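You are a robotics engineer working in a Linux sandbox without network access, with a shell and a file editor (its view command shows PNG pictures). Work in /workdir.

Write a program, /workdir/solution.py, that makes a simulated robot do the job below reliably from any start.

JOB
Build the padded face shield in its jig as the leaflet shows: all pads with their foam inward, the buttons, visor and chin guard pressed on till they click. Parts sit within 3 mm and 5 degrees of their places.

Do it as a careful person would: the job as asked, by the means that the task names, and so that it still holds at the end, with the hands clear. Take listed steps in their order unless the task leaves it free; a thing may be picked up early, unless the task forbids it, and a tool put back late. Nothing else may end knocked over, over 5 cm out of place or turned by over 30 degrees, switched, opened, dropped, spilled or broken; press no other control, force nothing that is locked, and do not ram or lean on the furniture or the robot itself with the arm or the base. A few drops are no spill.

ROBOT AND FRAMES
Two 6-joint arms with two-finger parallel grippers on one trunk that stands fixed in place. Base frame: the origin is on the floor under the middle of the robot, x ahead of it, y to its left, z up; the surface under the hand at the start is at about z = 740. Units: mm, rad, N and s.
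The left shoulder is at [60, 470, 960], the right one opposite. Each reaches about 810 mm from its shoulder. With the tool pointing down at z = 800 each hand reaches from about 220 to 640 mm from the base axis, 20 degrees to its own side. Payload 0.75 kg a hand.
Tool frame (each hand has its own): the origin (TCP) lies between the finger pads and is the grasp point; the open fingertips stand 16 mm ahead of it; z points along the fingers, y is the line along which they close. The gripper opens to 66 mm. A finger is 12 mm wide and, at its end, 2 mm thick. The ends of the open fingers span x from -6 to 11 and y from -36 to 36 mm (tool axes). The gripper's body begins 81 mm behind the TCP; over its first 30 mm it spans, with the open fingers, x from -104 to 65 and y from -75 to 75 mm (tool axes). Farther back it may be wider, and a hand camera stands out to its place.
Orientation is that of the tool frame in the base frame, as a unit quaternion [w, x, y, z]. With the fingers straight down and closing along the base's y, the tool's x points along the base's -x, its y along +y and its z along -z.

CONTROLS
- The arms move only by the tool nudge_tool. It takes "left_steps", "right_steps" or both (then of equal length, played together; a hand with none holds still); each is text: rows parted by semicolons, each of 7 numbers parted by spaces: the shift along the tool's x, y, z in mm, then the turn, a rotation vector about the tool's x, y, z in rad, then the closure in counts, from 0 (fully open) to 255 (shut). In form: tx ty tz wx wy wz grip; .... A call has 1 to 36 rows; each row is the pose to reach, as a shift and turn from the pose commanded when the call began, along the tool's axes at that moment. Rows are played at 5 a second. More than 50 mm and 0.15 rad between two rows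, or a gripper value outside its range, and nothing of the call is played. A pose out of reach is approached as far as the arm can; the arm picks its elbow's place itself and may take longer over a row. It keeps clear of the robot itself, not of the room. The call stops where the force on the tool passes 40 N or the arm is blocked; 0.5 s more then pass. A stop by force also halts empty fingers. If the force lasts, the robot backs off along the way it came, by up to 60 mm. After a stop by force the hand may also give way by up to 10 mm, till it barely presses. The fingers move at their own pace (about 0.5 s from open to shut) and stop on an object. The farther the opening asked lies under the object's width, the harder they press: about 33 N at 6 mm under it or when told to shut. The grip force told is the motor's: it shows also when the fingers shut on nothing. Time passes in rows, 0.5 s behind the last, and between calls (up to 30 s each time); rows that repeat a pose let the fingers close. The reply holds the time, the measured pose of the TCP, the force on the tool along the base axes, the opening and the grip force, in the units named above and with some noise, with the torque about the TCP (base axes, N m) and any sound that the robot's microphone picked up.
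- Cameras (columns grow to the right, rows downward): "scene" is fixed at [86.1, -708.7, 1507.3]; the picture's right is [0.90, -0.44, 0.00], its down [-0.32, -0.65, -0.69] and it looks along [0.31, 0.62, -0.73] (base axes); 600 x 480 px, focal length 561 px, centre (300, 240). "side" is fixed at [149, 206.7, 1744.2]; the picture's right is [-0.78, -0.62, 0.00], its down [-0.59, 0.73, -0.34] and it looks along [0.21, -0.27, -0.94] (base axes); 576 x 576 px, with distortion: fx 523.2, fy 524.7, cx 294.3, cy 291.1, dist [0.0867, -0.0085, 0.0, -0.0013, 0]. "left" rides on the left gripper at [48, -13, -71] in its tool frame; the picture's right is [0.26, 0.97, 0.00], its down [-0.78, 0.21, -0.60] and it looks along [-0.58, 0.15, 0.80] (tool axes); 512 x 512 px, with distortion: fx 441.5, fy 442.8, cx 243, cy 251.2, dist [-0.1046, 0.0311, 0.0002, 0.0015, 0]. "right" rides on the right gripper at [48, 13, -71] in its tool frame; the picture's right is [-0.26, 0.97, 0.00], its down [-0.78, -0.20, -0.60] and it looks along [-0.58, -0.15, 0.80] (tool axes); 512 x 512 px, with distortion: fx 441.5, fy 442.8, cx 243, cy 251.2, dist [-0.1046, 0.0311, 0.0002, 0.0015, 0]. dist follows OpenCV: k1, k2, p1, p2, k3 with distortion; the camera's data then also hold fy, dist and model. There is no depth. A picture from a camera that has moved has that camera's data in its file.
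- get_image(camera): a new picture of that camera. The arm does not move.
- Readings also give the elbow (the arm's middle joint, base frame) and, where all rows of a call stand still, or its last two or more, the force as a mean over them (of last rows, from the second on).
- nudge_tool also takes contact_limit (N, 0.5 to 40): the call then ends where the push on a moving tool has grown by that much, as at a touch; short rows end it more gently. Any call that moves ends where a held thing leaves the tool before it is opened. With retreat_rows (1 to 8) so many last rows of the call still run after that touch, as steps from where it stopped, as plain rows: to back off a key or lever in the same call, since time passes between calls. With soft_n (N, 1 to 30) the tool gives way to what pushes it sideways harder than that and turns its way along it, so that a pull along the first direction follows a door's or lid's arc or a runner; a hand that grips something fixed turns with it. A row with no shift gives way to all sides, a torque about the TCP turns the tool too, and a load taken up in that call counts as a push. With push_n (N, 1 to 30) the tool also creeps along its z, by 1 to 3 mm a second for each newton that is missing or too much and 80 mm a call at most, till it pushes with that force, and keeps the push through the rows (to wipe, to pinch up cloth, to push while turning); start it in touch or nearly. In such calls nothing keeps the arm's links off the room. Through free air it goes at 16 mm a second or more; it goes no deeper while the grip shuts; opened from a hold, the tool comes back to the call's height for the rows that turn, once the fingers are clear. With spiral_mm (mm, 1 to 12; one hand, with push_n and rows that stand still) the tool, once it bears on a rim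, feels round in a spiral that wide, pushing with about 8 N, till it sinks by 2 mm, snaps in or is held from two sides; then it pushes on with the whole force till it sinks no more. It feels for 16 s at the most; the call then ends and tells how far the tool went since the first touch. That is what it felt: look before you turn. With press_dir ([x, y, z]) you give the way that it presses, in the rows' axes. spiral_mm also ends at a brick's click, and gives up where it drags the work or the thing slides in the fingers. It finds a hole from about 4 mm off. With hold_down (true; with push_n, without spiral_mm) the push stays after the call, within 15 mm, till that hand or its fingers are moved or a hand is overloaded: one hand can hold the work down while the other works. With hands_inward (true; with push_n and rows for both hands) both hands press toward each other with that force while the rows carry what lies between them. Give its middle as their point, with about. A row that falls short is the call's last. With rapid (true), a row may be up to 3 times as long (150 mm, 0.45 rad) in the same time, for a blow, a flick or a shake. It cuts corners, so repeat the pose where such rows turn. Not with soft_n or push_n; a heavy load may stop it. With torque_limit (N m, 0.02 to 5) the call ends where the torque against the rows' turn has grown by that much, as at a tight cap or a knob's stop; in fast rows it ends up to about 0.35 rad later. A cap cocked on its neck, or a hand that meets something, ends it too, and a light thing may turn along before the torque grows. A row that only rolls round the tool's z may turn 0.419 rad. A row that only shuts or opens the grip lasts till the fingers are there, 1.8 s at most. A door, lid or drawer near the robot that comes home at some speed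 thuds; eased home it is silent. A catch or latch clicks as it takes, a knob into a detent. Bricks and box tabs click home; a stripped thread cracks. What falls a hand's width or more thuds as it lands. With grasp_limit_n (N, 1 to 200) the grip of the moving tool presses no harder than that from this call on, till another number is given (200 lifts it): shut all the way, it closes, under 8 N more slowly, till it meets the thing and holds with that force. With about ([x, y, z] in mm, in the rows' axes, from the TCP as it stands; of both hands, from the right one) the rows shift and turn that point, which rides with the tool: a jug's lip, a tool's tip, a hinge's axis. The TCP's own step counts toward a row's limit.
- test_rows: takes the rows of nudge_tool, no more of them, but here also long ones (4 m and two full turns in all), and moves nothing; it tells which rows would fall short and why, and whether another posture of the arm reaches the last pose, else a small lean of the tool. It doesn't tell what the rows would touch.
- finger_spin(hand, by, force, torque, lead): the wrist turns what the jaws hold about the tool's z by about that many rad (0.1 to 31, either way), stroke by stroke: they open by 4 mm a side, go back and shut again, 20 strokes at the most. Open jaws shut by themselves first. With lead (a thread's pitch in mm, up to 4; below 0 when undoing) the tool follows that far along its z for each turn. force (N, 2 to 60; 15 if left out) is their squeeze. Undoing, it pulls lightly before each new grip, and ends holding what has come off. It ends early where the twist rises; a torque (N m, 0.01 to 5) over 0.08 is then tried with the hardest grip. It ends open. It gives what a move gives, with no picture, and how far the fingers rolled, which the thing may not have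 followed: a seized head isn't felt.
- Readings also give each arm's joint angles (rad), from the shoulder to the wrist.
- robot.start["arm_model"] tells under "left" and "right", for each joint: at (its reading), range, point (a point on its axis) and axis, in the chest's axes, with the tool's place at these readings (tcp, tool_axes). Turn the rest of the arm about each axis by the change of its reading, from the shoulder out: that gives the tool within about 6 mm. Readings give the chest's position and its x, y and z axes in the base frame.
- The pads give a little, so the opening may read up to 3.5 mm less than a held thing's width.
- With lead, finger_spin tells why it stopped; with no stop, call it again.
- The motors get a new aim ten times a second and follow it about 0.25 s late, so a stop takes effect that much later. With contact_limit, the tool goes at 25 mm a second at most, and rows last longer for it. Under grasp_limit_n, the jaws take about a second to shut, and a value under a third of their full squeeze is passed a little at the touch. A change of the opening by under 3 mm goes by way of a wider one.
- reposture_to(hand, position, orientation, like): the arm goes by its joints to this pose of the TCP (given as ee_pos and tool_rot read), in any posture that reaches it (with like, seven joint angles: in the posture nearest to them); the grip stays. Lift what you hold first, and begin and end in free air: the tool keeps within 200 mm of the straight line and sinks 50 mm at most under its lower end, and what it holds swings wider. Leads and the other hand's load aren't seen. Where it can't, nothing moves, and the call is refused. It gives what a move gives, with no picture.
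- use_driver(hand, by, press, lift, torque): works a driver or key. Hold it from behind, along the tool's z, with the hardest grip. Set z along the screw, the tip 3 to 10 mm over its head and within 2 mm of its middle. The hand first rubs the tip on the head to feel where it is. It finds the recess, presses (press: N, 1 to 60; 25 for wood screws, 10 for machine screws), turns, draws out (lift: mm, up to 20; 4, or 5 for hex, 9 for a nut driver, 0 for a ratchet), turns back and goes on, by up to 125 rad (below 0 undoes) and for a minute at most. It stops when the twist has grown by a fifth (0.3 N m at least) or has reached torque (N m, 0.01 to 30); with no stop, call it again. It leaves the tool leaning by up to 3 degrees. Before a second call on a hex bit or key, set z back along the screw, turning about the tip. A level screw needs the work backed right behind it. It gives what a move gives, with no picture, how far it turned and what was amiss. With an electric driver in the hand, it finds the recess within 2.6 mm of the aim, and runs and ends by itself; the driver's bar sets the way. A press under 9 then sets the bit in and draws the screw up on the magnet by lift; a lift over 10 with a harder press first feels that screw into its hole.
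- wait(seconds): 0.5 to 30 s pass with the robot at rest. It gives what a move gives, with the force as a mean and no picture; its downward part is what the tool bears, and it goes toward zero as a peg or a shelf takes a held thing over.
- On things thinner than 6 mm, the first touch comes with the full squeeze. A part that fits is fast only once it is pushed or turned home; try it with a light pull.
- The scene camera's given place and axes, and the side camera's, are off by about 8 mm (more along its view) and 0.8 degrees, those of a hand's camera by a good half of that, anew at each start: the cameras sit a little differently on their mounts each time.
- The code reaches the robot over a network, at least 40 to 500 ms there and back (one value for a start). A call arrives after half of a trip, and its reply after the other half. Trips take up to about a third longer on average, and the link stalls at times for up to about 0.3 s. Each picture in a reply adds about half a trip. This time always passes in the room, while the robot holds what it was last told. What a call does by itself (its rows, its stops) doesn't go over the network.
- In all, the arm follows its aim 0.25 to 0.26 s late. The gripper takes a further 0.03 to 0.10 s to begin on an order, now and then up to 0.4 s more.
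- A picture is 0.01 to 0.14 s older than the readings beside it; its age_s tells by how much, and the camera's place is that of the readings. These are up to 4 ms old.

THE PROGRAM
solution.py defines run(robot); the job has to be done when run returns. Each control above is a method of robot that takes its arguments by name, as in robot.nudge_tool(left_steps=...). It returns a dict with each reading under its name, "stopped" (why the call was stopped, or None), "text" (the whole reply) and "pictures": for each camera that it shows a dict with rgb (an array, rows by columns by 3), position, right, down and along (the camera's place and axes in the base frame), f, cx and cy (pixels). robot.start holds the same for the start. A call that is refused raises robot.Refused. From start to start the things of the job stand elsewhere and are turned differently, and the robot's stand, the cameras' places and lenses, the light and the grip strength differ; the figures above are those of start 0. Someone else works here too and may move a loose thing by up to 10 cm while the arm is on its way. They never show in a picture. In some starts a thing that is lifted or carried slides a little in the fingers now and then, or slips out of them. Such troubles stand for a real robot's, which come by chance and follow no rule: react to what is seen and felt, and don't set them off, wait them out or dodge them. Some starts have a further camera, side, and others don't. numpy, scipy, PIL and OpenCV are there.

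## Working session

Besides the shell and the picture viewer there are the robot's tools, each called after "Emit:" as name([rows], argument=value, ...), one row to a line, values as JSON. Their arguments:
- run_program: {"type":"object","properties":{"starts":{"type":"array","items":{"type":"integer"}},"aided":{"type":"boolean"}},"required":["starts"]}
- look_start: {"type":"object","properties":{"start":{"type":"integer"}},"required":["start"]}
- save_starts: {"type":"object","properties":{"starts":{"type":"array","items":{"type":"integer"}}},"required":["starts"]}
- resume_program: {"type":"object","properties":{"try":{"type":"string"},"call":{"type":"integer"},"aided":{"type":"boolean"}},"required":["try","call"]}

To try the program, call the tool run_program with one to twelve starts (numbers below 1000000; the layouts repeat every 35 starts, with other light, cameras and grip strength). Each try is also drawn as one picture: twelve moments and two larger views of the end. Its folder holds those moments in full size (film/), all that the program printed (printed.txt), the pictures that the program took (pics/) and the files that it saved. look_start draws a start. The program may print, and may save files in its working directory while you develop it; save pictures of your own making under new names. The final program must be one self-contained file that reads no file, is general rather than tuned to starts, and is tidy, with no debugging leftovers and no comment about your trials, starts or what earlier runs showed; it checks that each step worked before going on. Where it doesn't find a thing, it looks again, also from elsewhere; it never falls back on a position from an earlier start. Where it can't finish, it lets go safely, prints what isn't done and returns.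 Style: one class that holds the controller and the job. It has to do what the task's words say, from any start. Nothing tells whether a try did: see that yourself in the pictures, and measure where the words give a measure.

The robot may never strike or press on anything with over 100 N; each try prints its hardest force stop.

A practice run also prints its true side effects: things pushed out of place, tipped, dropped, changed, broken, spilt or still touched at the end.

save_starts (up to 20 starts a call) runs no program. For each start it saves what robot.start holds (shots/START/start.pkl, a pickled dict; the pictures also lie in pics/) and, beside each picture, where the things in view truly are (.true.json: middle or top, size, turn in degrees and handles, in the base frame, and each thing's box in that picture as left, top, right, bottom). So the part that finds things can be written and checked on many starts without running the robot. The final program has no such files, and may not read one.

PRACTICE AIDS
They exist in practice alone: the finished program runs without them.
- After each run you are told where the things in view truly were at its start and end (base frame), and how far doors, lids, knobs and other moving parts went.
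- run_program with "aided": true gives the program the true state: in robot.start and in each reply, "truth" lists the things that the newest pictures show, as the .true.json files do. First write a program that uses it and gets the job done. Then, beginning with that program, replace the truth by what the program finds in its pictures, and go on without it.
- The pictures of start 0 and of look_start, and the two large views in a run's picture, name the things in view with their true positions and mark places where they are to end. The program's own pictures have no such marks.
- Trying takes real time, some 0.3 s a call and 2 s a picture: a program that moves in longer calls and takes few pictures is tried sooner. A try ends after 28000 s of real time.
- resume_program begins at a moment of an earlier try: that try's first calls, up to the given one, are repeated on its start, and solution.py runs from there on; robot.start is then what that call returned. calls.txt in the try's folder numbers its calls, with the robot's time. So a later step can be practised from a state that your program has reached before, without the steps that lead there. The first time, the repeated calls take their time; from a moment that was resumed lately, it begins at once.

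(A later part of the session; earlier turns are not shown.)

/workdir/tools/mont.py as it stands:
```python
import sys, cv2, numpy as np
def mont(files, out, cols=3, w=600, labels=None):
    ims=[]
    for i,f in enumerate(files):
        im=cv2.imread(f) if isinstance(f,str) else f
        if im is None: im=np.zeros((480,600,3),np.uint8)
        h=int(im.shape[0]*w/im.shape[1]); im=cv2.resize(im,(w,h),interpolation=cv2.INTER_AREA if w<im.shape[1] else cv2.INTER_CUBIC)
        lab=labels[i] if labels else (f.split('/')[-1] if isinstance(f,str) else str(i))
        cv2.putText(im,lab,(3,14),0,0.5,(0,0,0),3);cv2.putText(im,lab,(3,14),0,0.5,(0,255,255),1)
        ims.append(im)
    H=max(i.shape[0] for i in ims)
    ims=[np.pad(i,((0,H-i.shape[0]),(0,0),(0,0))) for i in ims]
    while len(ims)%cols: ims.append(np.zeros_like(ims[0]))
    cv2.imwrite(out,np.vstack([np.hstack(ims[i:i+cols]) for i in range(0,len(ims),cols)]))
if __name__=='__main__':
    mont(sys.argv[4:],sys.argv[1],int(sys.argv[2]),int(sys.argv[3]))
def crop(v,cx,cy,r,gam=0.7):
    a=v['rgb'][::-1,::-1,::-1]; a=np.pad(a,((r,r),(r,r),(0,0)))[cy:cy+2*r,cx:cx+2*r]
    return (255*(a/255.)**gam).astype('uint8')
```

```bash
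cd /workdir; cat src/d_arm.py src/e_vision.py
```

```text
# ---------------------------------------------------------------- the arms

UPPER_ARM, FOREARM, HAND = np.array([60.0, 0.0, 300.0]), 300.0, 200.0
FULL_REACH = 601.0                # of the wrist from the shoulder
FINGERTIPS = shift(3, 0, 13)      # where the fingers bear on a part, in the tool frame
CLOSURES = ((0, 10, 19, 35, 50, 66), (255, 220, 180, 120, 60, 0))   # opening against counts
OPEN, SHUT = 66.0, 0.0
STIFFNESS = np.array([200, 330, 300, 30, 45, 15]) * 1000.0          # N mm per rad

# What the filter holds for an arm, and how far each entry may be off.
OFFSETS, SAG, BASE, FLANGE, DRIFT, MOUNT = (slice(a, b) for a, b in itertools.pairwise(
    (0, 6, 9, 15, 21, 27, 33)))
DRIFT_SPREAD = np.repeat((0.7, 0.004), 3)
ARM_SPREAD = np.r_[[0.04] * 6, [0.012] * 3, np.repeat((3, 0.006, 1.5, 0.01), 3), DRIFT_SPREAD,
                   np.repeat((4.5, 0.006), 3)]


def shoulder(side):
    """Side is -1 for the left arm and 1 for the right."""
    return np.array([60.0, -470.0 * side, 960.0])


def forward(side, joints):
    """The poses of the forearm (at the wrist) and of the tool."""
    waist, lift, elbow, roll, pitch, spin = np.moveaxis(joints, -1, 0)
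    forearm = (pose(shoulder(side)) @ turn(2, side * waist) @ turn(1, lift) @ pose(UPPER_ARM)
               @ turn(1, elbow) @ shift(0, 0, FOREARM))
    wrist = turn(2, side * roll) @ turn(1, pitch) @ turn(2, side * spin)
    return forearm, forearm @ wrist @ shift(0, 0, HAND)


def wrist_from_shoulder(side, tools):
    return tools[..., :3, 3] - HAND * tools[..., :3, 2] - shoulder(side)


def backward(side, tools):
    """The joints for tool poses; one out of reach is approached as far as it can be."""
    wrist = wrist_from_shoulder(side, tools)
    far, upper = np.clip(norm(wrist), 60, FULL_REACH), norm(UPPER_ARM)
    crook = np.arctan2(UPPER_ARM[0], UPPER_ARM[2])
    waist = np.arctan2(wrist[..., 1], wrist[..., 0])
    lift = (np.arctan2(norm(wrist[..., :2]), wrist[..., 2]) - crook
            - np.arccos((upper ** 2 + far ** 2 - FOREARM ** 2) / (2 * upper * far)))
    elbow = crook + np.arccos((far ** 2 - upper ** 2 - FOREARM ** 2) / (2 * upper * FOREARM))
    rest = inverse(turn(2, waist) @ turn(1, lift + elbow)) @ tools
    return np.stack([side * waist, lift, elbow, side * np.arctan2(rest[..., 1, 2], rest[..., 0, 2]),
                     tilt(rest), side * np.arctan2(rest[..., 2, 1], -rest[..., 2, 0])], -1)


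def levers(joints):
    """How hard the arm's own weight turns each joint."""
    lift, elbow, pitch = joints[..., 1], joints[..., 2], joints[..., 4]
    hand = np.sin(lift + elbow + pitch)
    fore = np.sin(lift + elbow) + 0.4 * hand
    return np.stack([np.sin(lift + 0.2) + 0.7 * fore, fore, hand], -1) @ np.eye(6)[[1, 2, 4]]


def joint_errors(errors, joints):
    """How far the true joints lie from their readings: offsets, and sag under the arm's weight."""
    return errors[..., OFFSETS] + errors[..., SAG] @ np.eye(6)[[1, 2, 4]] * levers(joints)


def droop(joints):
    """How far each joint would rest from its aim if it had no friction."""
    hanging = np.sin(joints[1] + joints[2]) * np.sin(joints[3]) * np.sin(joints[4])
    return np.array([0, 2 + 14 * levers(joints)[1], 8, -10 * hanging, 0, 0]) / 1000


def stiction(joints):
    """How far short of that friction lets each joint stop."""
    return np.array([2, 3 + 9 * abs(levers(joints)[1]), 4.5, 2.5, 3, 2]) / 1000


def give(side, joints, force):
    """How far beyond their places the joints must aim for the fingertips to exert this force."""
    tips = (forward(side, joints + 1e-4 * np.eye(7, 6, -1))[1] @ FINGERTIPS)[:, :3, 3]
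    return (tips[1:] - tips[0]) / 1e-4 @ force / STIFFNESS


def strain(side, tools, joints):
    """How awkward each posture is; infinite where the arm should not go."""
    far = norm(wrist_from_shoulder(side, tools))
    waist, lift, elbow, roll, pitch, spin = np.moveaxis(joints, -1, 0)
    allowed = ((far < 598) & (abs(waist) < 1.9) & (lift > -1.5) & (lift < 1.17) & (elbow < 2.7)
               & (abs(roll) < 1.6) & (pitch > 0.3) & (pitch < 2.1) & (abs(spin) < 2.92))
    cost = ((np.maximum(far - 560, 0) / 32) ** 2 + (np.maximum(0.8 - pitch, 0) / 0.4) ** 2
            + (roll / 1.5) ** 2 + (np.maximum(abs(spin) - 2.6, 0) / 0.3) ** 2)
    return np.where(allowed, cost, np.inf)


def finger_pieces(opening, margin=0.0):
    """The two fingers, each a wedge."""
    sections = ((16, (-1.85 - margin, 8.15 + margin), (0, 1.6 + margin / 2)),
                (-60, (-28.1 - margin, 23.6 + margin), (7, 33.85 + margin)))
    return mirrored([np.array([(x, opening / 2 + y, z) for z, xs, ys in sections
                               for x in xs for y in ys])])


@functools.lru_cache(maxsize=None)
def fingers_solid(opening):
    return solid(1.5, finger=finger_pieces(opening))


@functools.lru_cache(maxsize=None)
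def finger_shapes(opening):
    return [convex(piece) for piece in finger_pieces(opening, 1.5)]


HAND_SHAPES = [convex(block(*corners)) for corners in (
    ((-104, -35, -111), (65, 35, -81)), ((-35, -75, -111), (40, 75, -62)),
    ((38, -28, -81), (60, 28, -62)), ((-60, -50, -230), (45, 50, -111)))]
FOREARM_SHAPE = convex(block((-35, -45, -FOREARM), (35, 45, 20)))
HAND_CLOUD = np.vstack([hull_edges(shape.corners, 20)[:, 0]
                        for shape in HAND_SHAPES + finger_shapes(OPEN)])
FOREARM_CLOUD = hull_edges(FOREARM_SHAPE.corners, 25)[:, 0]


# ---------------------------------------------------------------- fitting models to pictures

def tones(rgb):
    """Two colour ratios and the brightness, as logarithms: light and shade change them little."""
    red, green, blue = np.moveaxis(np.log(rgb + 12), -1, 0)
    return np.stack([red - green, blue - green, 0.3 * green], -1)


TONES = tones(np.array(list(COLOURS.values()), float))
BLOOM = 0.3                       # pixels by which a whole outline may look too wide or too narrow


def read_view(picture):
    rgb = picture["rgb"].astype("f4")
    return Record(rgb=rgb, tones=tones(cv2.GaussianBlur(rgb, (0, 0), 1.2)),
                  size=np.array(rgb.shape[1::-1]), centre=np.array([picture["cx"], picture["cy"]]),
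                  focal=np.array([picture["f"], picture.get("fy", picture["f"])]),
                  lens=np.array(picture.get("dist", [0] * 5), float))


def pixels(view, xy):
    """Where rays (x, y, 1) of the camera fall in its picture."""
    x, y = xy[..., 0], xy[..., 1]
    k1, k2, p1, p2, k3 = view.lens
    square = np.minimum(x * x + y * y, 1.5)
    gain = 1 + square * (k1 + square * (k2 + square * k3))
    return view.centre + view.focal * np.stack(
        [x * gain + 2 * p1 * x * y + p2 * (square + 2 * x * x),
         y * gain + 2 * p2 * x * y + p1 * (square + 2 * y * y)], -1)


def project(view, points, border=4):
    """The rays to points of the camera's frame, and which of them lie in the picture."""
    xy = points[..., :2] / np.maximum(points[..., 2:], 1)
    spots = pixels(view, xy)
    return xy, (points[..., 2] > 15) & ((spots > border) & (spots < view.size - 1 - border)).all(-1)


def rays(xy):
    return np.concatenate([xy, np.ones(xy.shape[:-1] + (1,))], -1)


def sample(image, spots):
    return cv2.remap(image, spots.astype("f4"), None, cv2.INTER_LINEAR,
                     borderMode=cv2.BORDER_REPLICATE)


def outline(view, body, place, others):
    """Points where the body should show against another paint.

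    With each come its outward normal in the picture, the step in tone that is expected there, and
    how many pixels it moves along the normal for each entry of a small twist of the body.
    """
    facing = np.einsum("nik,nk->ni", body.faces, body.points - inverse(place)[:3, 3])
    index = np.flatnonzero(facing[:, 0] * facing[:, 1] < 0)
    points = carry(place, body.points[index])
    xy, inside = project(view, points)
    index, points, xy = index[inside], points[inside], xy[inside]
    planes = np.cross(points, body.ways[index] @ place[:3, :3].T)
    planes *= np.sign(dot(planes, body.faces[index].sum(1) @ place[:3, :3].T))[:, None]
    normals, far, own = unit(planes[:, :2]), points[:, 2], body.edge_paints[index]
    beside = np.vstack([xy + normals * step / view.focal[0] for step in (2, -1, 0.3)])
    depth, paint, owner = (a.reshape(3, -1) for a in cast([(body, place)] + others, rays(beside)))
    steps = TONES[own] - TONES[paint[0]]
    keep = (((depth[0] > far - 1.5) | (owner[0] == 0)) & (paint[1] == own) & (owner[1] == 0)
            & (paint[2] == paint[0]) & (depth[2] > far - 3) & (norm(steps) > 0.12))
    pull = np.c_[normals, -dot(normals, xy)] * (view.focal[0] / far[:, None]) @ place[:3, :3]
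    slopes = np.c_[pull, np.cross(body.points[index], pull)]
    return Record(xy=xy[keep], normals=normals[keep], slopes=slopes[keep],
                  steps=steps[keep] / dot(steps, steps)[keep, None])


def slide(view, line, reach):
    """The shift in the picture, up to the reach, at which the outline fits best."""
    some = slice(None, None, max(1, len(line.xy) // 200))
    spots, normals = pixels(view, line.xy[some]), line.normals[some]
    span = 2.0 * np.arange(-(reach // 2), reach // 2 + 1)
    shifts = grid(span, span).reshape(-1, 2)
    inner, outer = (sample(view.tones, (spots + side * normals)[:, None] + shifts)
                    for side in (-2.5, 2.5))
    score = np.clip(dot(inner - outer, line.steps[some, None]), -0.3, 0.8).mean(0)
    return shifts[np.argmax(score * (1 - 0.15 * (norm(shifts) / reach) ** 2))]


def find_edges(view, line, reach):
    """How many pixels outside each point of the outline the edge lies, and whether there is one."""
    span = np.arange(-reach - 3, reach + 3.01, 0.5)
    across = line.xy[:, None] + line.normals[:, None] * span[:, None] / view.focal[0]
    profiles = sample(view.rgb, pixels(view, across))
    level = dot(tones(profiles), line.steps[:, None])
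    drops, span = level[:, 4:-8] - level[:, 8:-4], span[6:-6]
    best = np.argmax(np.minimum(drops, 1.2) * (1 - 0.4 * (span / (reach + 1)) ** 2), 1)
    rows = np.arange(len(best))
    window = profiles[rows[:, None], best[:, None] + np.arange(13)]
    inner, outer = window[:, :3].mean(1), window[:, -3:].mean(1)
    shading = (9 * np.eye(3) + 0.09 * inner[:, :, None] * inner[:, None]
               + 0.003 * outer[:, :, None] * outer[:, None])
    weights = np.linalg.solve(shading, (outer - inner)[..., None])[..., 0]
    contrast = dot(weights, outer - inner) + 1e-9
    blend = dot(window[:, 2:-2] - inner[:, None], weights[:, None]) / contrast[:, None]
    offsets = span[best] + 0.5 * (0.5 - np.clip(blend, -0.1, 1.1)).sum(1)
    return offsets, (drops[rows, best] > 0.2) & (contrast > 30)


def fit(view, body, expected, spread, others):
    """Fits a body to the picture's edges, from its expected pose and that pose's covariance.

    Gives the twist found, what the edges tell about it, and the share of the outline that was seen;
    None where too little of the body is in view.
    """
    line = outline(view, body, expected, others)
    if len(line.xy) < 12:
        return None
    trust, found = np.linalg.inv(spread + np.diag(np.repeat((1e-4, 1e-8), 3))), np.zeros(6)
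    doubt = np.sqrt(np.percentile(dot(line.slopes @ spread, line.slopes), 90))
    reaches = [r for r in (16, 10, 6) if r < 4 * doubt] + [4, 3, 2]
    if doubt > 2.5:
        moved = line.normals @ slide(view, line, min(3.5 * doubt, 80))
        found = np.linalg.solve(trust + line.slopes.T @ line.slopes / 9, line.slopes.T @ moved / 9)
    for reach in reaches:
        if found.any():
            line = outline(view, body, expected @ twist(found), others)
        if len(line.xy) < 12:
            return None
        offsets, seen = find_edges(view, line, reach)
        misfit = offsets
        for width in (reach / 2, reach / 3, max(reach / 5, 0.6)):
            weights = seen / (1 + (misfit / width) ** 2) / max(0.7, reach / 4) ** 2
            common = weights / (weights.sum() + BLOOM ** -2)
            weighted = weights[:, None] * (line.slopes - common @ line.slopes)
            told = weighted.T @ line.slopes
            change = np.linalg.solve(told + trust, weighted.T @ offsets - trust @ found)
            misfit = offsets - line.slopes @ change
            misfit -= common @ misfit
        found = untwist(twist(found) @ twist(change))
    close = seen & (abs(misfit) < 1.2)
    return Record(twist=found, told=told, pull=(told + trust) @ found, share=close.mean(),
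                  count=close.sum(), surprise=found @ trust @ found, line=line)
```

```bash
cd /workdir; cat src/g_class.py
```

```text
# ---------------------------------------------------------------- the controller and the job

ON_TABLE = (0.15, 0.002)          # how far a resting part may be off in height and in tilt
MODEL_ERROR = np.diag(np.repeat((0.12, 0.0012), 3) ** 2)
SUBSETS = np.array(list(itertools.product((False, True), repeat=6)))
RELEASE = 8.0                     # by which the fingers open to let go
APPROACH = np.array([0, 35, 70])[:, None, None]     # heights at which a grip is checked
PLATE_GRID = np.linspace(-120, 120, 13), np.linspace(-120, 120, 13), [0]
UPWARD = shift(0, 0, 1) - np.eye(4)


def raised(place, height):
    return place + np.multiply.outer(height, UPWARD)


def planar(distance, angle):
    """The spread of a resting part that may be off by this distance and angle."""
    return np.array([distance, distance, ON_TABLE[0], ON_TABLE[1], ON_TABLE[1], angle])


def read_tool(reply, hand):
    axes = Rotation.from_quat(np.roll(reply[f"{hand}_tool_rot"], -1)).as_matrix()
    return pose(reply[f"{hand}_ee_pos"], axes)


class ShieldBuilder:
    """Finds the parts, and fits them one after the other as the leaflet shows."""

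    def __init__(self, robot):
        self.robot, self.kinds = robot, part_kinds()
        self.state, self.spread = np.zeros(0), np.zeros((0, 0))
        self.things, self.clutter = [], np.zeros((0, 3))
        self.arms = [self.new_arm("left", -1), self.new_arm("right", 1)]

    # ------------------------------------------------------------ what is known

    def new_slot(self, spread):
        """Makes room in the filter for entries with these standard deviations."""
        slot = slice(len(self.state), len(self.state) + len(spread))
        self.state = np.pad(self.state, (0, len(spread)))
        self.spread = np.pad(self.spread, (0, len(spread)))
        self.spread[slot, slot] = np.diag(np.square(spread))
        return slot

    def new_arm(self, name, side):
        start = self.robot.start
        joints, picture = backward(side, read_tool(start, name)), start["pictures"][name]
        u, _, v = np.linalg.svd(np.transpose([picture[axis] for axis in ("right", "down", "along")]))
        camera = inverse(forward(side, joints)[1]) @ pose(picture["position"], u @ v)
        return Record(name=name, side=side, slot=self.new_slot(ARM_SPREAD), camera=camera,
                      joints=joints, aim=joints - droop(joints), aim_known=False, slack=np.zeros(6),
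                      opening=OPEN, gap=start[f"{name}_finger_gap"], load=None, force=np.zeros(3))

    def new_thing(self, name, place, spread):
        thing = Record(name=name, kind=self.kinds[name], solid=self.kinds[name].solid, place=place,
                       holder=None, base=None, fitted=False, slot=self.new_slot(spread))
        self.things.append(thing)
        return thing

    def links(self, arm, joints=None, state=None):
        """The true poses of the forearm and of the tool at these joint readings."""
        joints = arm.joints if joints is None else joints
        errors = (self.state if state is None else state)[..., arm.slot]
        forearm, tool = forward(arm.side, joints + joint_errors(errors, joints))
        base = pose(shoulder(arm.side)) @ twist(errors[..., BASE]) @ pose(-shoulder(arm.side))
        return base @ forearm, base @ tool @ twist(errors[..., FLANGE] + errors[..., DRIFT])

    def tool(self, arm, joints=None, state=None):
        return self.links(arm, joints, state)[1]

    def eye(self, arm, joints=None, state=None):
        errors = (self.state if state is None else state)[..., arm.slot]
        return self.tool(arm, joints, state) @ arm.camera @ twist(errors[..., MOUNT])

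    def postures(self, arm, tools):
        """The joint readings that put the tool truly at these poses, and their strain."""
        errors = self.state[arm.slot]
        base = pose(shoulder(arm.side)) @ twist(errors[BASE]) @ pose(-shoulder(arm.side))
        bare = inverse(base) @ tools @ inverse(twist(errors[FLANGE] + errors[DRIFT]))
        true = backward(arm.side, bare)
        joints = true - joint_errors(errors, true - joint_errors(errors, true))
        return joints, strain(arm.side, bare, true)

    def where(self, thing, state=None):
        own = thing.place @ twist((self.state if state is None else state)[..., thing.slot])
        if thing.holder:
            return self.tool(thing.holder, state=state) @ own
        return self.where(thing.base, state) @ own if thing.base else own

    def anchor(self, thing, place, holder=None, base=None):
        """Forgets what was known of a thing's pose, and puts it in a hand, on a base or by itself."""
        thing.place, thing.holder, thing.base = place, holder, base
        self.state[thing.slot] = self.spread[thing.slot] = self.spread[:, thing.slot] = 0
        for arm in self.arms:
            if arm is holder or arm.load is thing:
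                arm.load = thing if arm is holder else None

    def loosen(self, thing, spread, about=np.eye(4)):
        """Allows for a move of the thing, along and about the axes of a pose in its own frame."""
        moves = adjoint(about) * spread
        self.spread[thing.slot, thing.slot] += moves @ moves.T

    def note(self, reply):
        """Takes in the readings. What was learnt of a hand's drift fades as its arm moves."""
        for arm in self.arms:
            joints = backward(arm.side, read_tool(reply, arm.name))
            kept = np.exp(-norm(joints - arm.joints) / 0.5)
            drift = np.arange(len(self.state))[arm.slot][DRIFT]
            self.state[drift] *= kept
            self.spread[drift] *= kept
            self.spread[:, drift] *= kept
            self.spread[drift, drift] += (1 - kept ** 2) * DRIFT_SPREAD ** 2
            arm.joints, arm.gap = joints, reply[f"{arm.name}_finger_gap"]
            arm.force = np.array(reply[f"{arm.name}_contact_force"])
        return reply

    # ------------------------------------------------------------ looking

    def bodies(self, arm, without=None):
        """All that this hand's camera may see, as solids with their poses in its frame."""
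        bodies = [(fingers_solid(round(a.gap * 2) / 2), self.tool(a)) for a in self.arms]
        bodies += [(thing.solid, self.where(thing)) for thing in self.things if thing is not without]
        to_eye = inverse(self.eye(arm))
        return [(body, to_eye @ place) for body, place in bodies]

    def measure(self, arm, view, body, world_pose, others, least_share=0.5):
        """Fits a body whose pose is a function of the filter's state, and learns from a good fit."""
        nudge = 1e-5
        states = self.state + nudge * np.eye(len(self.state) + 1, len(self.state), -1)
        seen = inverse(self.eye(arm, state=states)) @ world_pose(states)
        slopes = untwist(inverse(seen[0]) @ seen[1:]).T / nudge
        shared = self.spread @ slopes.T
        found = fit(view, body, seen[0], slopes @ shared, others)
        if found:
            found.good = found.share > least_share and found.count >= 12 and found.surprise < 40
        if found and found.good:
            soften = np.linalg.inv(np.eye(6) + found.told @ MODEL_ERROR)
            told, pull = soften @ found.told, soften @ found.pull
            gain = shared @ np.linalg.inv(np.eye(6) + told @ slopes @ shared)
            self.state += gain @ pull
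            self.spread -= gain @ told @ shared.T
            self.spread = (self.spread + self.spread.T) / 2
        return found

    def track(self, arm, view, thing):
        return self.measure(arm, view, thing.solid, lambda state: self.where(thing, state),
                            self.bodies(arm, without=thing))

    def snap(self, arm):
        return read_view(self.robot.get_image(camera=arm.name)["pictures"][arm.name])

    def look(self, arm, things):
        """Takes a picture and tracks these things in it, in turn. Gives those that were seen."""
        arm.view = self.snap(arm)
        fits = [self.track(arm, arm.view, thing) for thing in things]
        return [thing for thing, found in zip(things, fits) if found and found.good]

    def find_mount(self, arm, view):
        """Learns from the open fingers how the camera sits on the hand."""
        found = self.measure(arm, view, fingers_solid(OPEN), lambda s: self.tool(arm, state=s), [])
        return bool(found and found.good)

    # ------------------------------------------------------------ moving

    def play(self, arm, aims, pace=1.0):
        """Leads the arm's aim through these joint angles. Gives the last reply."""
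        path = [arm.aim]
        for aim in aims:
            tools = forward(arm.side, np.linspace(path[-1], aim, 21))[1]
            steps = 20 * untwist(inverse(tools[:-1]) @ tools[1:])
            rows = max(norm(steps[:, :3]).max() / 44, norm(steps[:, 3:]).max() / 0.13) / pace
            path += list(np.linspace(path[-1], aim, int(rows) + 2)[1:])
        closure = round(np.interp(arm.opening, *CLOSURES))
        for first in range(0, len(path) - 1, 18):
            tools = forward(arm.side, np.array(path[first:first + 19]))[1]
            rows = ";".join(" ".join(f"{value:.5f}" for value in row) + f" {closure}"
                            for row in untwist(inverse(tools[0]) @ tools[1:]))
            reply = self.note(self.robot.nudge_tool(**{f"{arm.name}_steps": rows}))
            for aim in path[first + 1:first + 19]:
                arm.slack = np.clip(arm.slack + aim - arm.aim, -stiction(aim), stiction(aim))
                arm.aim = aim
            if reply["stopped"] or "out of reach" in reply["text"]:
                arm.aim, arm.aim_known = arm.joints, False
                break
        return reply

    def reset_aim(self, arm):
        """Gives the arm an absolute pose, so that its aim is known again. Needs free air."""
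        tool = forward(arm.side, arm.aim)[1]
        self.note(self.robot.reposture_to(
            hand=arm.name, position=tool[:3, 3].tolist(), like=np.insert(arm.aim, 2, 0).tolist(),
            orientation=np.roll(Rotation.from_matrix(tool[:3, :3]).as_quat(), 1).tolist()))
        arm.aim_known = True

    def fingers(self, arm, opening):
        arm.opening = opening
        return self.play(arm, [arm.aim] * 3)

    def step(self, arm, change, pace=0.4):
        """Turns the joints by this much, after taking up the slack that friction leaves in each."""
        slack = np.where(change != 0, np.sign(change) * stiction(arm.aim) - arm.slack, 0)
        return self.play(arm, [arm.aim + change + slack], pace)

    def correction(self, arm, goal, keys):
        """The turns of the joints that bring the keys (points of the tool) nearest to the goal.

        A joint that is moved lands a little off, the more so if it has to turn back, so only those
        are moved that are worth it. Gives the turns, and the size of the error that there is now.
        """
        joints = self.postures(arm, goal)[0]
        tools = self.tool(arm, np.vstack([joints + 1e-4 * np.eye(6), arm.joints]))
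        errors = (carry(tools, keys) - carry(goal, keys)) * (1, 1, 0.25) / np.sqrt(len(keys))
        errors = np.c_[errors.reshape(7, -1), 20 * untwist(inverse(goal) @ tools)[:, 3:]]
        slopes, off = errors[:6].T / 1e-4, arm.joints - joints
        changes = -(np.linalg.pinv(slopes * SUBSETS[:, None], 1e-6) @ (slopes @ off)) * SUBSETS
        slack = np.sign(changes) * stiction(arm.aim) - arm.slack
        scatter = SUBSETS * (0.0008 + 0.15 * abs(slack)) * norm(slopes.T)
        costs = (norm((off + changes) @ slopes.T) ** 2 + norm(scatter) ** 2
                 + (10 * norm(changes + off * SUBSETS)) ** 2)
        return changes[np.argmin(costs)], norm(errors[6])

    def settle(self, arm, goal, keys, tolerance=0.45, rounds=8):
        """Brings the tool to the goal in free air. Gives the error that is left."""
        for done in range(rounds + 1):
            change, error = self.correction(arm, goal, keys)
            if error < tolerance or not change.any() or done == rounds:
                return error
            self.step(arm, change * (0.7 if error < 1.5 else 0.9 if error < 4 else 1))

    # ------------------------------------------------------------ keeping clear

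    def other(self, arm):
        return self.arms[arm is self.arms[0]]

    def obstacles(self, arm, without=None, arms=True):
        """Points on everything that this arm must not touch."""
        forearm, tool = self.links(self.other(arm))
        clouds = [carry(self.where(thing), thing.solid.cloud) for thing in self.things
                  if thing.holder is not arm and thing is not without]
        if arms:
            clouds += [carry(tool, HAND_CLOUD), carry(forearm, FOREARM_CLOUD)]
        return np.vstack([self.clutter, *clouds])

    def room(self, arm, joints, opening, cloud):
        """For each posture, the free room round the fingers and round the rest of the arm."""
        forearm, tool = self.links(arm, joints)
        fingers = [distance_to(shape, tool, cloud) for shape in finger_shapes(round(opening))]
        bulk = [distance_to(FOREARM_SHAPE, forearm, cloud)]
        for shape in HAND_SHAPES:
            bulk += [distance_to(shape, tool, cloud),
                     carry(tool, shape.corners)[..., 2].min(1) - TABLE - PLATE / 2]
        return np.min(fingers, 0), np.min(bulk, 0)

    def path_room(self, arm, joints, cloud):
        """The free room round the arm and its load at each posture."""
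        tool = self.tool(arm, joints)
        rooms = [*self.room(arm, joints, arm.gap, cloud), carry(tool, [(3, 0, 16)])[:, 0, 2] - TABLE]
        if arm.load:
            places = tool @ inverse(self.tool(arm)) @ self.where(arm.load)
            hull = arm.load.solid.hull
            rooms += [distance_to(hull, places, cloud),
                      carry(places, hull.corners)[..., 2].min(1) - TABLE]
        return np.min(rooms, 0)

    def travel(self, arm, goal):
        """Takes the tool to a pose, rising on the way as far as is needed to stay clear."""
        cloud, here, end = self.obstacles(arm), self.tool(arm), self.postures(arm, goal)[0]
        wanted = min(20, *self.path_room(arm, np.array([arm.joints, end]), cloud) - 1)
        lowest, routes = min(here[2, 3], goal[2, 3]), []
        for level in lowest + np.array([0, 30, 60, 100, 150, 200, 260, 330]):
            tops = [raised(p, max(level - p[2, 3], 0)) for p in (here, goal)]
            stops = [arm.joints, *self.postures(arm, np.array(tops))[0], end]
            path = np.vstack([np.linspace(a, b, int(abs(b - a).max() / 0.04) + 2)
                              for a, b in itertools.pairwise(stops)])
            routes.append((self.path_room(arm, path, cloud).min(), stops))
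            if routes[-1][0] >= wanted:
                break
        room, stops = max(routes, key=lambda route: route[0])
        if room < min(wanted, 4):
            raise RuntimeError(f"the {arm.name} arm has no free way")
        stops = [b for a, b in itertools.pairwise(stops) if abs(b - a).max() > 0.003]
        aims = [b - droop(b) + np.clip(b - a, -stiction(b), stiction(b))
                for a, b in itertools.pairwise([arm.joints] + stops)]
        if aims:
            self.play(arm, aims, pace=0.7 if arm.load else 1.0)
```

```bash
cd /workdir; cat src/h_plan.py src/i_hand.py; cat tools/dev.py tools/x4.py
```

```text
    # ------------------------------------------------------------ choosing hand and grip

    def grip_costs(self, arm, thing, place, taking):
        """How awkward it is to take or leave a part at this place, with each of its grips.

        Gives the costs, infinite for what cannot be done, and the tool's poses in the part's frame.
        """
        grips = thing.kind.grips
        cloud = self.obstacles(arm, without=thing, arms=False)
        cloud = np.vstack([cloud, carry(place, thing.solid.cloud)])
        openings = grips.opening if taking else grips.width + RELEASE
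        joints, costs = self.postures(arm, raised(place @ grips.tools, APPROACH))
        costs = costs.max(0)
        for opening in np.unique(openings):
            some = np.isfinite(costs) & (openings == opening)
            if some.any():
                rooms = self.room(arm, joints[:, some].reshape(-1, 6), opening, cloud)
                fingers, bulk = (room.reshape(len(APPROACH), -1).min(0) for room in rooms)
                costs[some] += np.where((fingers > 0.5) & (bulk > 6),
                                        2 / (fingers + 1e-9) + (12 / (bulk + 1e-9)) ** 2, np.inf)
        return costs.min(0) + grips.cost / 2, grips.tools[costs.argmin(0), np.arange(len(openings))]

    def plan(self, thing, start, end):
        """The best way to carry a part from one pose to another in one grip."""
        plans = []
        for arm in self.arms:
            taking, held = self.grip_costs(arm, thing, start, True)
            leaving, left = self.grip_costs(arm, thing, end, False)
            best = np.argmin(taking + leaving)
            plans.append(Record(cost=(taking + leaving)[best], arm=arm, held=held[best],
                                width=thing.kind.grips.width[best],
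                                opening=thing.kind.grips.opening[best],
                                spin=left[best] @ inverse(held[best])))
        return min(plans, key=lambda plan: plan.cost)

    def free_places(self, thing):
        """Poses on the bare table where a part may be set down."""
        middle = thing.solid.hull.corners.mean(0) * (1, 1, 0)
        places = flat(*self.bare.T[..., None], TABLE, np.arange(12) * np.pi / 6).reshape(-1, 4, 4)
        places = places @ pose(-middle)
        outline = thinned(thing.solid.cloud * (1, 1, 0), 15)
        taken = np.vstack([self.obstacles(self.arms[0], without=thing, arms=False),
                           carry(self.where(self.jig), grid(*PLATE_GRID).reshape(-1, 3))])
        points = carry(places, outline)[..., :2]
        free = cKDTree(taken[:, :2]).query(points, distance_upper_bound=25)[0].min(1) > 24
        return places[free & (cKDTree(self.bare).query(points)[0].max(1) < 25)]

    def stopover(self, thing, end):
        """The best place to set a part down and take it anew on its way, and what that costs."""
        start, places, grips = self.where(thing), self.free_places(thing), thing.kind.grips
        totals = 0.002 * (norm(places[:, :3, 3] - start[:3, 3]) + norm(places[:, :3, 3] - end[:3, 3]))
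        for place, taking in ((start, True), (end, False)):
            legs = []
            for arm in self.arms:
                costs = self.grip_costs(arm, thing, place, taking)[0]
                some = np.argsort(costs)[:10]
                tools = places[:, None, None] @ grips.tools[::2, some]
                legs.append((self.postures(arm, tools)[1] + costs[some] + grips.cost[some] / 2).min((1, 2)))
            totals = totals + np.min(legs, 0)
        options = [(self.plan(thing, start, place).cost + self.plan(thing, place, end).cost, place)
                   for place in places[np.argsort(totals)[:40:8]]]
        return min(options, key=lambda option: option[0], default=(np.inf, None))

    # ------------------------------------------------------------ taking and putting

    def park(self, arm):
        self.travel(arm, flat(300, -450 * arm.side, 1050) @ turn(1, np.pi))

    def nearby(self, arm, *first):
        """The things to track in a picture of this hand: the given ones, then others in view."""
        return list(first) + [t for t in self.things if not any(t is f for f in first)
                              and norm(self.where(t)[:3, 3] - self.tool(arm)[:3, 3]) < 170]

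    def pick(self, thing, plan):
        arm, held = plan.arm, plan.held
        self.park(self.other(arm))
        arm.opening = plan.opening
        self.travel(arm, raised(self.where(thing) @ held, 40))
        self.loosen(thing, planar(1, 0.02))
        self.look(arm, self.nearby(arm, thing))
        for height in (20, 8, 0):
            self.settle(arm, raised(self.where(thing) @ held, height), FINGERTIPS[None, :3, 3],
                        tolerance=1.0, rounds=3 if height else 2)
        self.look(arm, [thing])
        off = untwist(inverse(held) @ inverse(self.where(thing)) @ self.tool(arm))
        self.fingers(arm, SHUT)
        print("off", off[:3], np.degrees(off[3:]), "gap", arm.gap)
        self.anchor(thing, inverse(held @ twist(off * (1, 0, 1, 0, 1, 0))), holder=arm)
        self.loosen(thing, (0.7, 0.7, 0.7, 0.02, 0.04, 0.02), held @ FINGERTIPS)
        self.travel(arm, raised(self.tool(arm), 40))
        self.look(arm, self.nearby(arm, thing))

    def set_down(self, arm, thing, place):
        def goal(height):
            return raised(place @ inverse(self.where(thing)) @ self.tool(arm), height)

        self.travel(arm, goal(25))
        self.look(arm, self.nearby(arm, thing))
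        for height in (12, 4, 0, -1):
            self.settle(arm, goal(height), FINGERTIPS[None, :3, 3], 0.3, 1)
        now = self.where(thing)
        self.fingers(arm, arm.gap + RELEASE + 2)
        self.anchor(thing, flat(*now[:2, 3], TABLE, heading(now)))
        self.loosen(thing, planar(2, 0.04))
        self.step(arm, self.postures(arm, raised(self.tool(arm), 35))[0] - arm.joints)
        self.look(arm, self.nearby(arm, thing))

    def put(self, arm, thing, seat, place):
        def hold():
            return inverse(self.where(thing)) @ self.tool(arm)

        def goal(height):
            return raised(self.where(seat.base) @ place @ hold(), height)

        def keys():
            return carry(inverse(hold()), thing.kind.keys)

        def status(tag):
            print("     ", tag, show(inverse(self.where(seat.base) @ place) @ self.where(thing)),
                  "F", arm.force, "gap", arm.gap)

        self.travel(arm, goal(seat.entry + 25))
        self.loosen(thing, (0.3, 0.1, 0.3, 0.003, 0.02, 0.003), hold() @ FINGERTIPS)
        self.look(arm, self.nearby(arm, thing, seat.base))
        for height in (14, 7):
            self.settle(arm, goal(seat.entry + height), keys(), 1.0, 2)
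        self.look(arm, self.nearby(arm, thing, seat.base))
        self.settle(arm, goal(seat.entry + 2.5), keys())
        self.look(arm, self.nearby(arm, thing, seat.base))
        status("entry")
        for height in np.linspace(seat.entry, 0, int(seat.entry / 2.5) + 2):
            self.step(arm, self.correction(arm, goal(height), keys())[0])
            status("h %.1f" % height)
        self.look(arm, self.nearby(arm, thing, seat.base))
        rest = arm.aim
        for force in np.arange(4, seat.force + 1, 4):
            reply = self.play(arm, [rest + give(arm.side, arm.joints, (0, 0, -force))], 0.4)
            status("F %.0f" % force)
            if "click" in reply["text"] or reply["stopped"]:
                break
        self.look(arm, self.nearby(arm, thing, seat.base))
        self.play(arm, [arm.joints - droop(arm.joints)])
        status("relieved")
        now = inverse(self.where(seat.base)) @ self.where(thing)
        self.fingers(arm, arm.gap + RELEASE + 2)
        self.anchor(thing, now, base=seat.base)
        self.loosen(thing, (1, 1, 1, 0.02, 0.02, 0.02))
        self.look(arm, self.nearby(arm, thing, seat.base))
        status("open")
        self.step(arm, self.postures(arm, raised(self.tool(arm), 35))[0] - arm.joints)
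        self.look(arm, self.nearby(arm, thing, seat.base))
        status("end")
import pickle,time
np.set_printoptions(linewidth=220,suppress=True,precision=2)
NAMES={'shield frame':('frame',90,(-14.45,0)),'back strap':('strap',90,(16,0)),'strap button':('button',0,(0,0)),'wide pad':('wide pad',180,(0,-5)),'temple pad':('temple pad',180,(0,-5)),'shield visor':('visor',90,(31.7,0)),'chin guard':('chin guard',90,(11.5,0))}
def from_truth(t):
    n,a,(x,y)=NAMES[t['name']]; c=t['centre']
    return n,flat(c[0],c[1],c[2]-t['size'][2]/2,np.radians(t['yaw']+a))@shift(x,y,0)
def show(P): 
    return '(%.1f %.1f %.1f | %.1f %.1f yaw %.1f)'%(*P[:3,3],*np.degrees([np.arcsin(P[2,1]),-np.arcsin(P[2,0]),heading(P)]))
LAST=[0,0]; fit0=fit
def fit(view,body,expected,spread,others):
    LAST[:]=expected,spread; return fit0(view,body,expected,spread,others)
class Tap:
    """robot wrapper that logs"""
    def __init__(s,r): s.r=r; s.start=r.start; s.Refused=r.Refused; s.log=[]; s.n=0; s.truth={}
    def __getattr__(s,k):
        f=getattr(s.r,k)
        def g(**kw):
            o=f(**kw); s.n+=1; s.last=o
            s.log.append((k,kw,{a:b for a,b in o.items() if a!='pictures'}))
            extra=[l for l in o['text'].split('\n') if not l.startswith(('left','right','time_s','chest'))]
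            if k!='get_image' and (o['stopped'] or extra): print('   #%d'%s.n,k,o['stopped'],extra)
            return o
        return g
class Dev(ShieldBuilder):
    verbose=1
    def __init__(s,robot):
        super().__init__(Tap(robot)); s.steps=[]; s.np=0; s.marks=[]; s.pics=[]; s.fits=[]
    def seed(s):
        for t in s.robot.start['truth']:
            if t['name'] in NAMES:
                n,P=from_truth(t); P[2,3]=TABLE; s.new_thing(n,P,planar(2,0.03))
    def snap(s,arm):
        s.flush(); pic=s.robot.get_image(camera=arm.name)['pictures'][arm.name]; s.np+=1
        s.cur=read_view(pic); s.marks=[]; s.curname='o%03d_%s'%(s.np,arm.name[0])
        s.pics.append(dict(pic={k:v for k,v in pic.items() if k!='rgb'},jpg=cv2.imencode('.png',pic['rgb'])[1] if s.keep else None,hand=arm.name,joints=[a.joints for a in s.arms],gaps=[a.gap for a in s.arms],n=s.robot.n))
        print(' pic',s.curname,'#%d'%s.robot.n,show(s.tool(arm)),'gap',arm.gap)
        return s.cur
    keep=False; cur=None
    def flush(s):
        if s.cur is None: return
        im=cv2.resize((255*(s.cur.rgb/255)**0.75).astype(np.uint8)[...,::-1],None,fx=2,fy=2,interpolation=cv2.INTER_CUBIC)
        for f in s.marks:
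            for u in pixels(s.cur,f.line.xy): cv2.circle(im,tuple(((u+0.5)*2-0.5).round().astype(int).tolist()),1,(255,0,255) if f.good else (255,255,0),-1)
        cv2.imwrite(s.curname+'.jpg',im[::-1,::-1],[cv2.IMWRITE_JPEG_QUALITY,88]); s.cur=None
    def measure(s,arm,view,body,wp,others,**kw):
        nm=lambda body:next((k for k,v in s.kinds.items() if v.solid is body),None) or ('fingers',round(2*min(abs(body.pieces[0][:,1])),1))
        f=super().measure(arm,view,body,wp,others,**kw); name=nm(body)
        s.fits.append(dict(pic=s.np,name=name,expected=LAST[0],spread=LAST[1],others=[(nm(b),p) for b,p in others],after=inverse(s.eye(arm))@wp(s.state),eye=s.eye(arm),twist=f and f.twist,good=f and f.good))
        if f:
            s.marks.append(f)
            if s.verbose: print('    ',name,'ok ' if f.good else 'BAD','share %.2f n %d surprise %.1f'%(f.share,f.count,f.surprise),f.twist[:3],np.degrees(f.twist[3:]))
        return f
    def step(s,arm,change,**kw):
        q=arm.joints; a0=arm.aim; o=super().step(arm,change,**kw)
        s.steps.append((arm.name,q,change,arm.aim,arm.joints,kw.get('learn',True),a0))
        if s.verbose>1: print('      step want',(change*1000).round(1),'miss',((arm.joints-q-change)*1000).round(1),'F',arm.force)
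        return o
    def settle(s,arm,goal,keys,*a,**kw):
        n=s.robot.n; e=super().settle(arm,goal,keys,*a,**kw)
        if s.verbose: print('   settle %d calls, left %.2f'%(s.robot.n-n,e),(carry(s.tool(arm),keys)-carry(goal,keys)).mean(0))
        return e
    def save(s):
        s.flush(); pickle.dump(dict(log=s.robot.log,steps=s.steps,pics=s.pics,fits=s.fits,state=s.state),open('log.pkl','wb'))
    def view_pose(s,arm,target,dist,yaw,pitch):
        T=turn(2,yaw)@turn(1,np.pi+pitch); C=T@arm.camera
        T[:3,3]=np.array(target)-C[:3,3]-C[:3,2]*dist; return T
def seats(jig,frame,strap,visor):
    def S(name,base,place,entry,force): return Record(name=name,base=base,place=place,entry=entry,force=force)
    r=[S('frame',jig,shift(-1.5,0,PLATE),8,8),S('strap',frame,shift(-68,0,7.8),19,8)]
    r+=[S('button',frame,flat(-68,y,19.8),7,28) for y in (72,-72)]
    r+=[S('wide pad',frame,flat(*p),12,12) for p in ((76,0,.5,np.pi/2),(55,51,.5,3*np.pi/4),(55,-51,.5,np.pi/4))]
    r+=[S('wide pad',strap,flat(STRAP_BACK,0,-3.5,-np.pi/2),12,12)]
    r+=[S('temple pad',frame,flat(*p),12,12) for p in ((4,72,.5,np.pi),(4,-72,.5,0))]
    r+=[S('visor',frame,shift(100.4,0,3),14.5,28),S('chin guard',visor,shift(0,0,152),8,28)]
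    return r
def run(robot):
    b=Dev(robot); b.verbose=1
    b.bare=grid(np.arange(235,600,25.),np.arange(-400,400,25.)).reshape(-1,2)
    try:
        L,R=b.arms
        for a in b.arms:
            b.find_mount(a,read_view(robot.start['pictures'][a.name])); b.reset_aim(a)
        b.seed(); b.jig=jig=b.new_thing('jig',flat(462,30,TABLE),planar(4,0.01))
        b.verbose=0
        for A in (R,L):
            b.park(b.other(A))
            for d,yaw,p in ((300,0.6*A.side,0),(220,1.4*A.side,0),(260,0.8*A.side,-0.3)):
                T=b.view_pose(A,(440,30-20*A.side,748),d,yaw,p)
                if b.postures(A,T)[1]<9: b.travel(A,T); b.look(A,[jig]+b.things[:-1])
        b.verbose=1
        one=lambda n:next(t for t in b.things if t.name==n)
        for seat in seats(jig,one('frame'),one('strap'),one('visor')):
            end=b.where(seat.base)@seat.place
            plans=[(b.plan(t,b.where(t),end),t) for t in b.things if t.name==seat.name and not t.fitted]
            plan,t=min(plans,key=lambda p:p[0].cost)
            print('=====',seat.name,plan.arm.name,'cost',plan.cost,'call',b.robot.n)
            if not np.isfinite(plan.cost):
                c,place=b.stopover(t,end); print('stopover',c,show(place))
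                plan=b.plan(t,b.where(t),place); b.pick(t,plan); b.set_down(plan.arm,t,place@plan.spin)
                plan=b.plan(t,b.where(t),end)
            b.pick(t,plan); b.put(plan.arm,t,seat,seat.place@plan.spin); t.fitted=True
            if not plan.arm.aim_known: b.reset_aim(plan.arm)
    finally: b.save()
```

```bash
cd /workdir; ls runs runs/016* | head -60; cat tools/env2.py tools/geo.py tools/ov.py; ls shots | head -50; ls shots/2 shots/2/pics
```

```text
runs:
002_start1
004_start0
005_start0
006_start2
007_start2
008_start0
008_start1
009_start2
010_start2
010_start5
011_start2
012_start2
013_start2
014_start2
014_start5
015_start2
016_start2
017_start2
018_start2
019_start2
019_start5
020_start2

runs/016_start2:
calls.txt
film
film.png
log.pkl
o001_r.jpg
o002_r.jpg
o003_r.jpg
o004_l.jpg
o005_l.jpg
o006_l.jpg
o007_l.jpg
o008_l.jpg
o009_l.jpg
o010_l.jpg
o011_l.jpg
o012_l.jpg
o013_l.jpg
o014_l.jpg
o015_l.jpg
o016_l.jpg
o017_l.jpg
o018_l.jpg
o019_l.jpg
o020_l.jpg
o021_l.jpg
o022_l.jpg
o023_l.jpg
o024_l.jpg
o025_l.jpg
o026_l.jpg
o027_l.jpg
o028_l.jpg
o029_l.jpg
o030_l.jpg
o031_l.jpg
import sys,glob,pickle,time; sys.path.insert(0,'/workdir/tools')
_src=''.join(open(_f).read() for _f in sorted(glob.glob('/workdir/src/[a-y]*.py'))+['/workdir/tools/dev.py']); open('/tmp/all.py','w').write(_src); exec(compile(_src,'/tmp/all.py','exec'))
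from mont import mont
def load(run,st=''): return pickle.load(open(sorted(glob.glob(f'/workdir/runs/{run:03d}_*{st}'))[0]+'/log.pkl','rb'))
def jac(side,q):
    T=forward(side,q+1e-5*np.eye(7,6,-1))[1]; d=untwist(inverse(T[0])@T[1:])/1e-5; R=T[0,:3,:3]
    return np.c_[d[:,:3]@R.T/1000,d[:,3:]@R.T]
def plot(series,title='',w=500,h=380,line=False):
    """series: list of (x,y[,colour list])"""
    im=np.full((h,w,3),255,np.uint8); X=np.concatenate([s[0] for s in series]); Y=np.concatenate([s[1] for s in series])
    def ticks(a,b):
        st=10**np.floor(np.log10((b-a)/4+1e-12)); st*=[1,2,2,5,5,5,5,10,10,10][int((b-a)/4/st)-1]; return np.arange(np.ceil(a/st),b/st)*st
    x0,x1,y0,y1=X.min(),X.max()+1e-9,Y.min(),Y.max()+1e-9
    P=lambda x,y:(int(40+(x-x0)/(x1-x0)*(w-50)),int(h-20-(y-y0)/(y1-y0)*(h-40)))
    for t in ticks(x0,x1): cv2.line(im,P(t,y0),P(t,y1),(220,220,220)); cv2.putText(im,'%g'%round(t,6),(P(t,y0)[0]-8,h-5),0,0.4,(0,0,0))
    for t in ticks(y0,y1): cv2.line(im,P(x0,t),P(x1,t),(220,220,220)); cv2.putText(im,'%g'%round(t,6),(0,P(x0,t)[1]+4),0,0.4,(0,0,0))
    C=[(200,0,0),(0,0,220),(0,150,0),(0,0,0),(200,0,200),(0,160,200)]
    for k,s in enumerate(series):
        pts=[P(x,y) for x,y in zip(s[0],s[1])]
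        for i,p in enumerate(pts):
            c=C[k%6] if len(s)<3 else cv2.applyColorMap(np.uint8([[255*(s[2][i]-min(s[2]))/(max(s[2])-min(s[2])+1e-9)]]),cv2.COLORMAP_JET)[0,0].tolist()
            cv2.circle(im,p,2,c,-1)
            if line and i: cv2.line(im,pts[i-1],p,c)
    cv2.putText(im,title,(45,14),0,0.5,(0,0,0)); return im
def sheet(ims,cols,out='/workdir/v/a.png'):
    ims=list(ims)
    while len(ims)%cols: ims.append(ims[0]*0)
    cv2.imwrite(out,np.vstack([np.hstack(ims[i:i+cols]) for i in range(0,len(ims),cols)]))
import json
from PIL import Image
KINDS=part_kinds()
def body_of(n): return KINDS[n].solid if isinstance(n,str) else fingers_solid(n[1])
def rundir(run,st=''): return sorted(glob.glob(f'/workdir/runs/{run:03d}_*{st}'))[0]
@functools.lru_cache(maxsize=400)
def view_at(d,k):
    f=sorted((f for f in glob.glob(d+'/pics/*.png') if '/000_' not in f),key=lambda f:int(f.split('/')[-1].split('_')[0]))[k-1]
    p=json.load(open(f[:-3]+'json')); p['rgb']=np.array(Image.open(f).convert('RGB')); return read_view(p)
def fits(run,st=''):
    L=load(run,st); d=rundir(run,st)
    for f in L['fits']:
        if f['pic']==0: continue
        p=L['pics'][f['pic']-1]; yield f,view_at(d,f['pic']),body_of(f['name']),[(body_of(n),P) for n,P in f['others']]
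import numpy as np, cv2, pickle, json, glob
def Kd(c):
    return np.array([[c['f'],0,c['cx']],[0,c.get('fy',c['f']),c['cy']],[0,0,1.]]), np.array(c.get('dist',[0,0,0,0,0]),float)
def Rc(c):
    R=np.array([c['right'],c['down'],c['along']],float).T
    u,s,v=np.linalg.svd(R); return u@v
def proj(c,P):
    K,d=Kd(c); P=(np.atleast_2d(P)-np.array(c['position']))@Rc(c)
    return cv2.projectPoints(P.reshape(-1,1,3),np.zeros(3),np.zeros(3),K,d)[0].reshape(-1,2)
def rays(c,uv):
    K,d=Kd(c); n=cv2.undistortPoints(np.array(uv,float).reshape(-1,1,2),K,d).reshape(-1,2)
    return np.c_[n,np.ones(len(n))]@Rc(c).T
def back(c,uv,z):
    r=rays(c,uv); p=np.array(c['position']); return p+r*((z-p[2])/r[:,2])[:,None]
def ortho(c,x0,x1,y0,y1,z,res):
    xs=np.arange(x1,x0,-res); ys=np.arange(y1,y0,-res)
    X,Y=np.meshgrid(xs,ys,indexing='ij')
    uv=proj(c,np.c_[X.ravel(),Y.ravel(),np.full(X.size,z)]).reshape(*X.shape,2).astype(np.float32)
    return cv2.remap(c['rgb'],uv[...,0],uv[...,1],cv2.INTER_CUBIC)
def start(i): return pickle.load(open(f'/workdir/shots/{i}/start.pkl','rb'))
def truth(i):
    T={}
    for f in glob.glob(f'/workdir/shots/{i}/pics/*.true.json'):
        for t in json.load(open(f))['things']: T[(t['name'],tuple(t['centre']))]=t
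    return list(T.values())
def views(run,st=''):
    L=pickle.load(open(sorted(glob.glob(f'/workdir/runs/{run:03d}_*{st}'))[0]+'/log.pkl','rb')); V=[]; last=None
    for o in L:
        if 'time_s' in o: last=o
        for h,c in o['pictures'].items(): V.append(dict(c,hand=h,tag=o.get('tag'),read=last,truth=o.get('truth')))
    return V
import sys,glob,cv2,numpy as np
# usage: ov.py run[_start] n n n ... [-s size] 
a=sys.argv[1:]; size=700
if '-s' in a: i=a.index('-s'); size=int(a[i+1]); del a[i:i+2]
r=a[0].split('_'); d=sorted(glob.glob('/workdir/runs/%03d_*%s'%(int(r[0]),'start'+r[1] if len(r)>1 else '')))[0]
ims=[]
for n in a[1:]:
    n,*c=n.split(':'); f=glob.glob(d+'/o%03d_*.jpg'%int(n))[0]; im=cv2.imread(f)
    if c: x,y,w=map(int,c); im=im[y:y+w,x:x+w]
    im=cv2.resize(im,(size,size),interpolation=cv2.INTER_AREA if im.shape[0]>size else cv2.INTER_CUBIC); cv2.putText(im,f[-10:-4],(5,20),0,0.7,(255,255,255),2); ims.append(im)
cols=min(len(ims),max(1,1500//size))
while len(ims)%cols: ims.append(ims[0]*0)
cv2.imwrite('/workdir/v/a.png',np.vstack([np.hstack(ims[i:i+cols]) for i in range(0,len(ims),cols)]))
0
1
10
11
12
13
14
15
16
17
18
19
2
20
21
22
23
24
25
26
27
28
29
3
30
31
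32
33
34
35
4
5
6
7
8
9
shots/2:
pics
start.pkl

shots/2/pics:
000_left.json
000_left.png
000_left.true.json
000_right.json
000_right.png
000_right.true.json
000_scene.json
000_scene.png
000_scene.true.json
000_side.json
000_side.png
000_side.true.json
```

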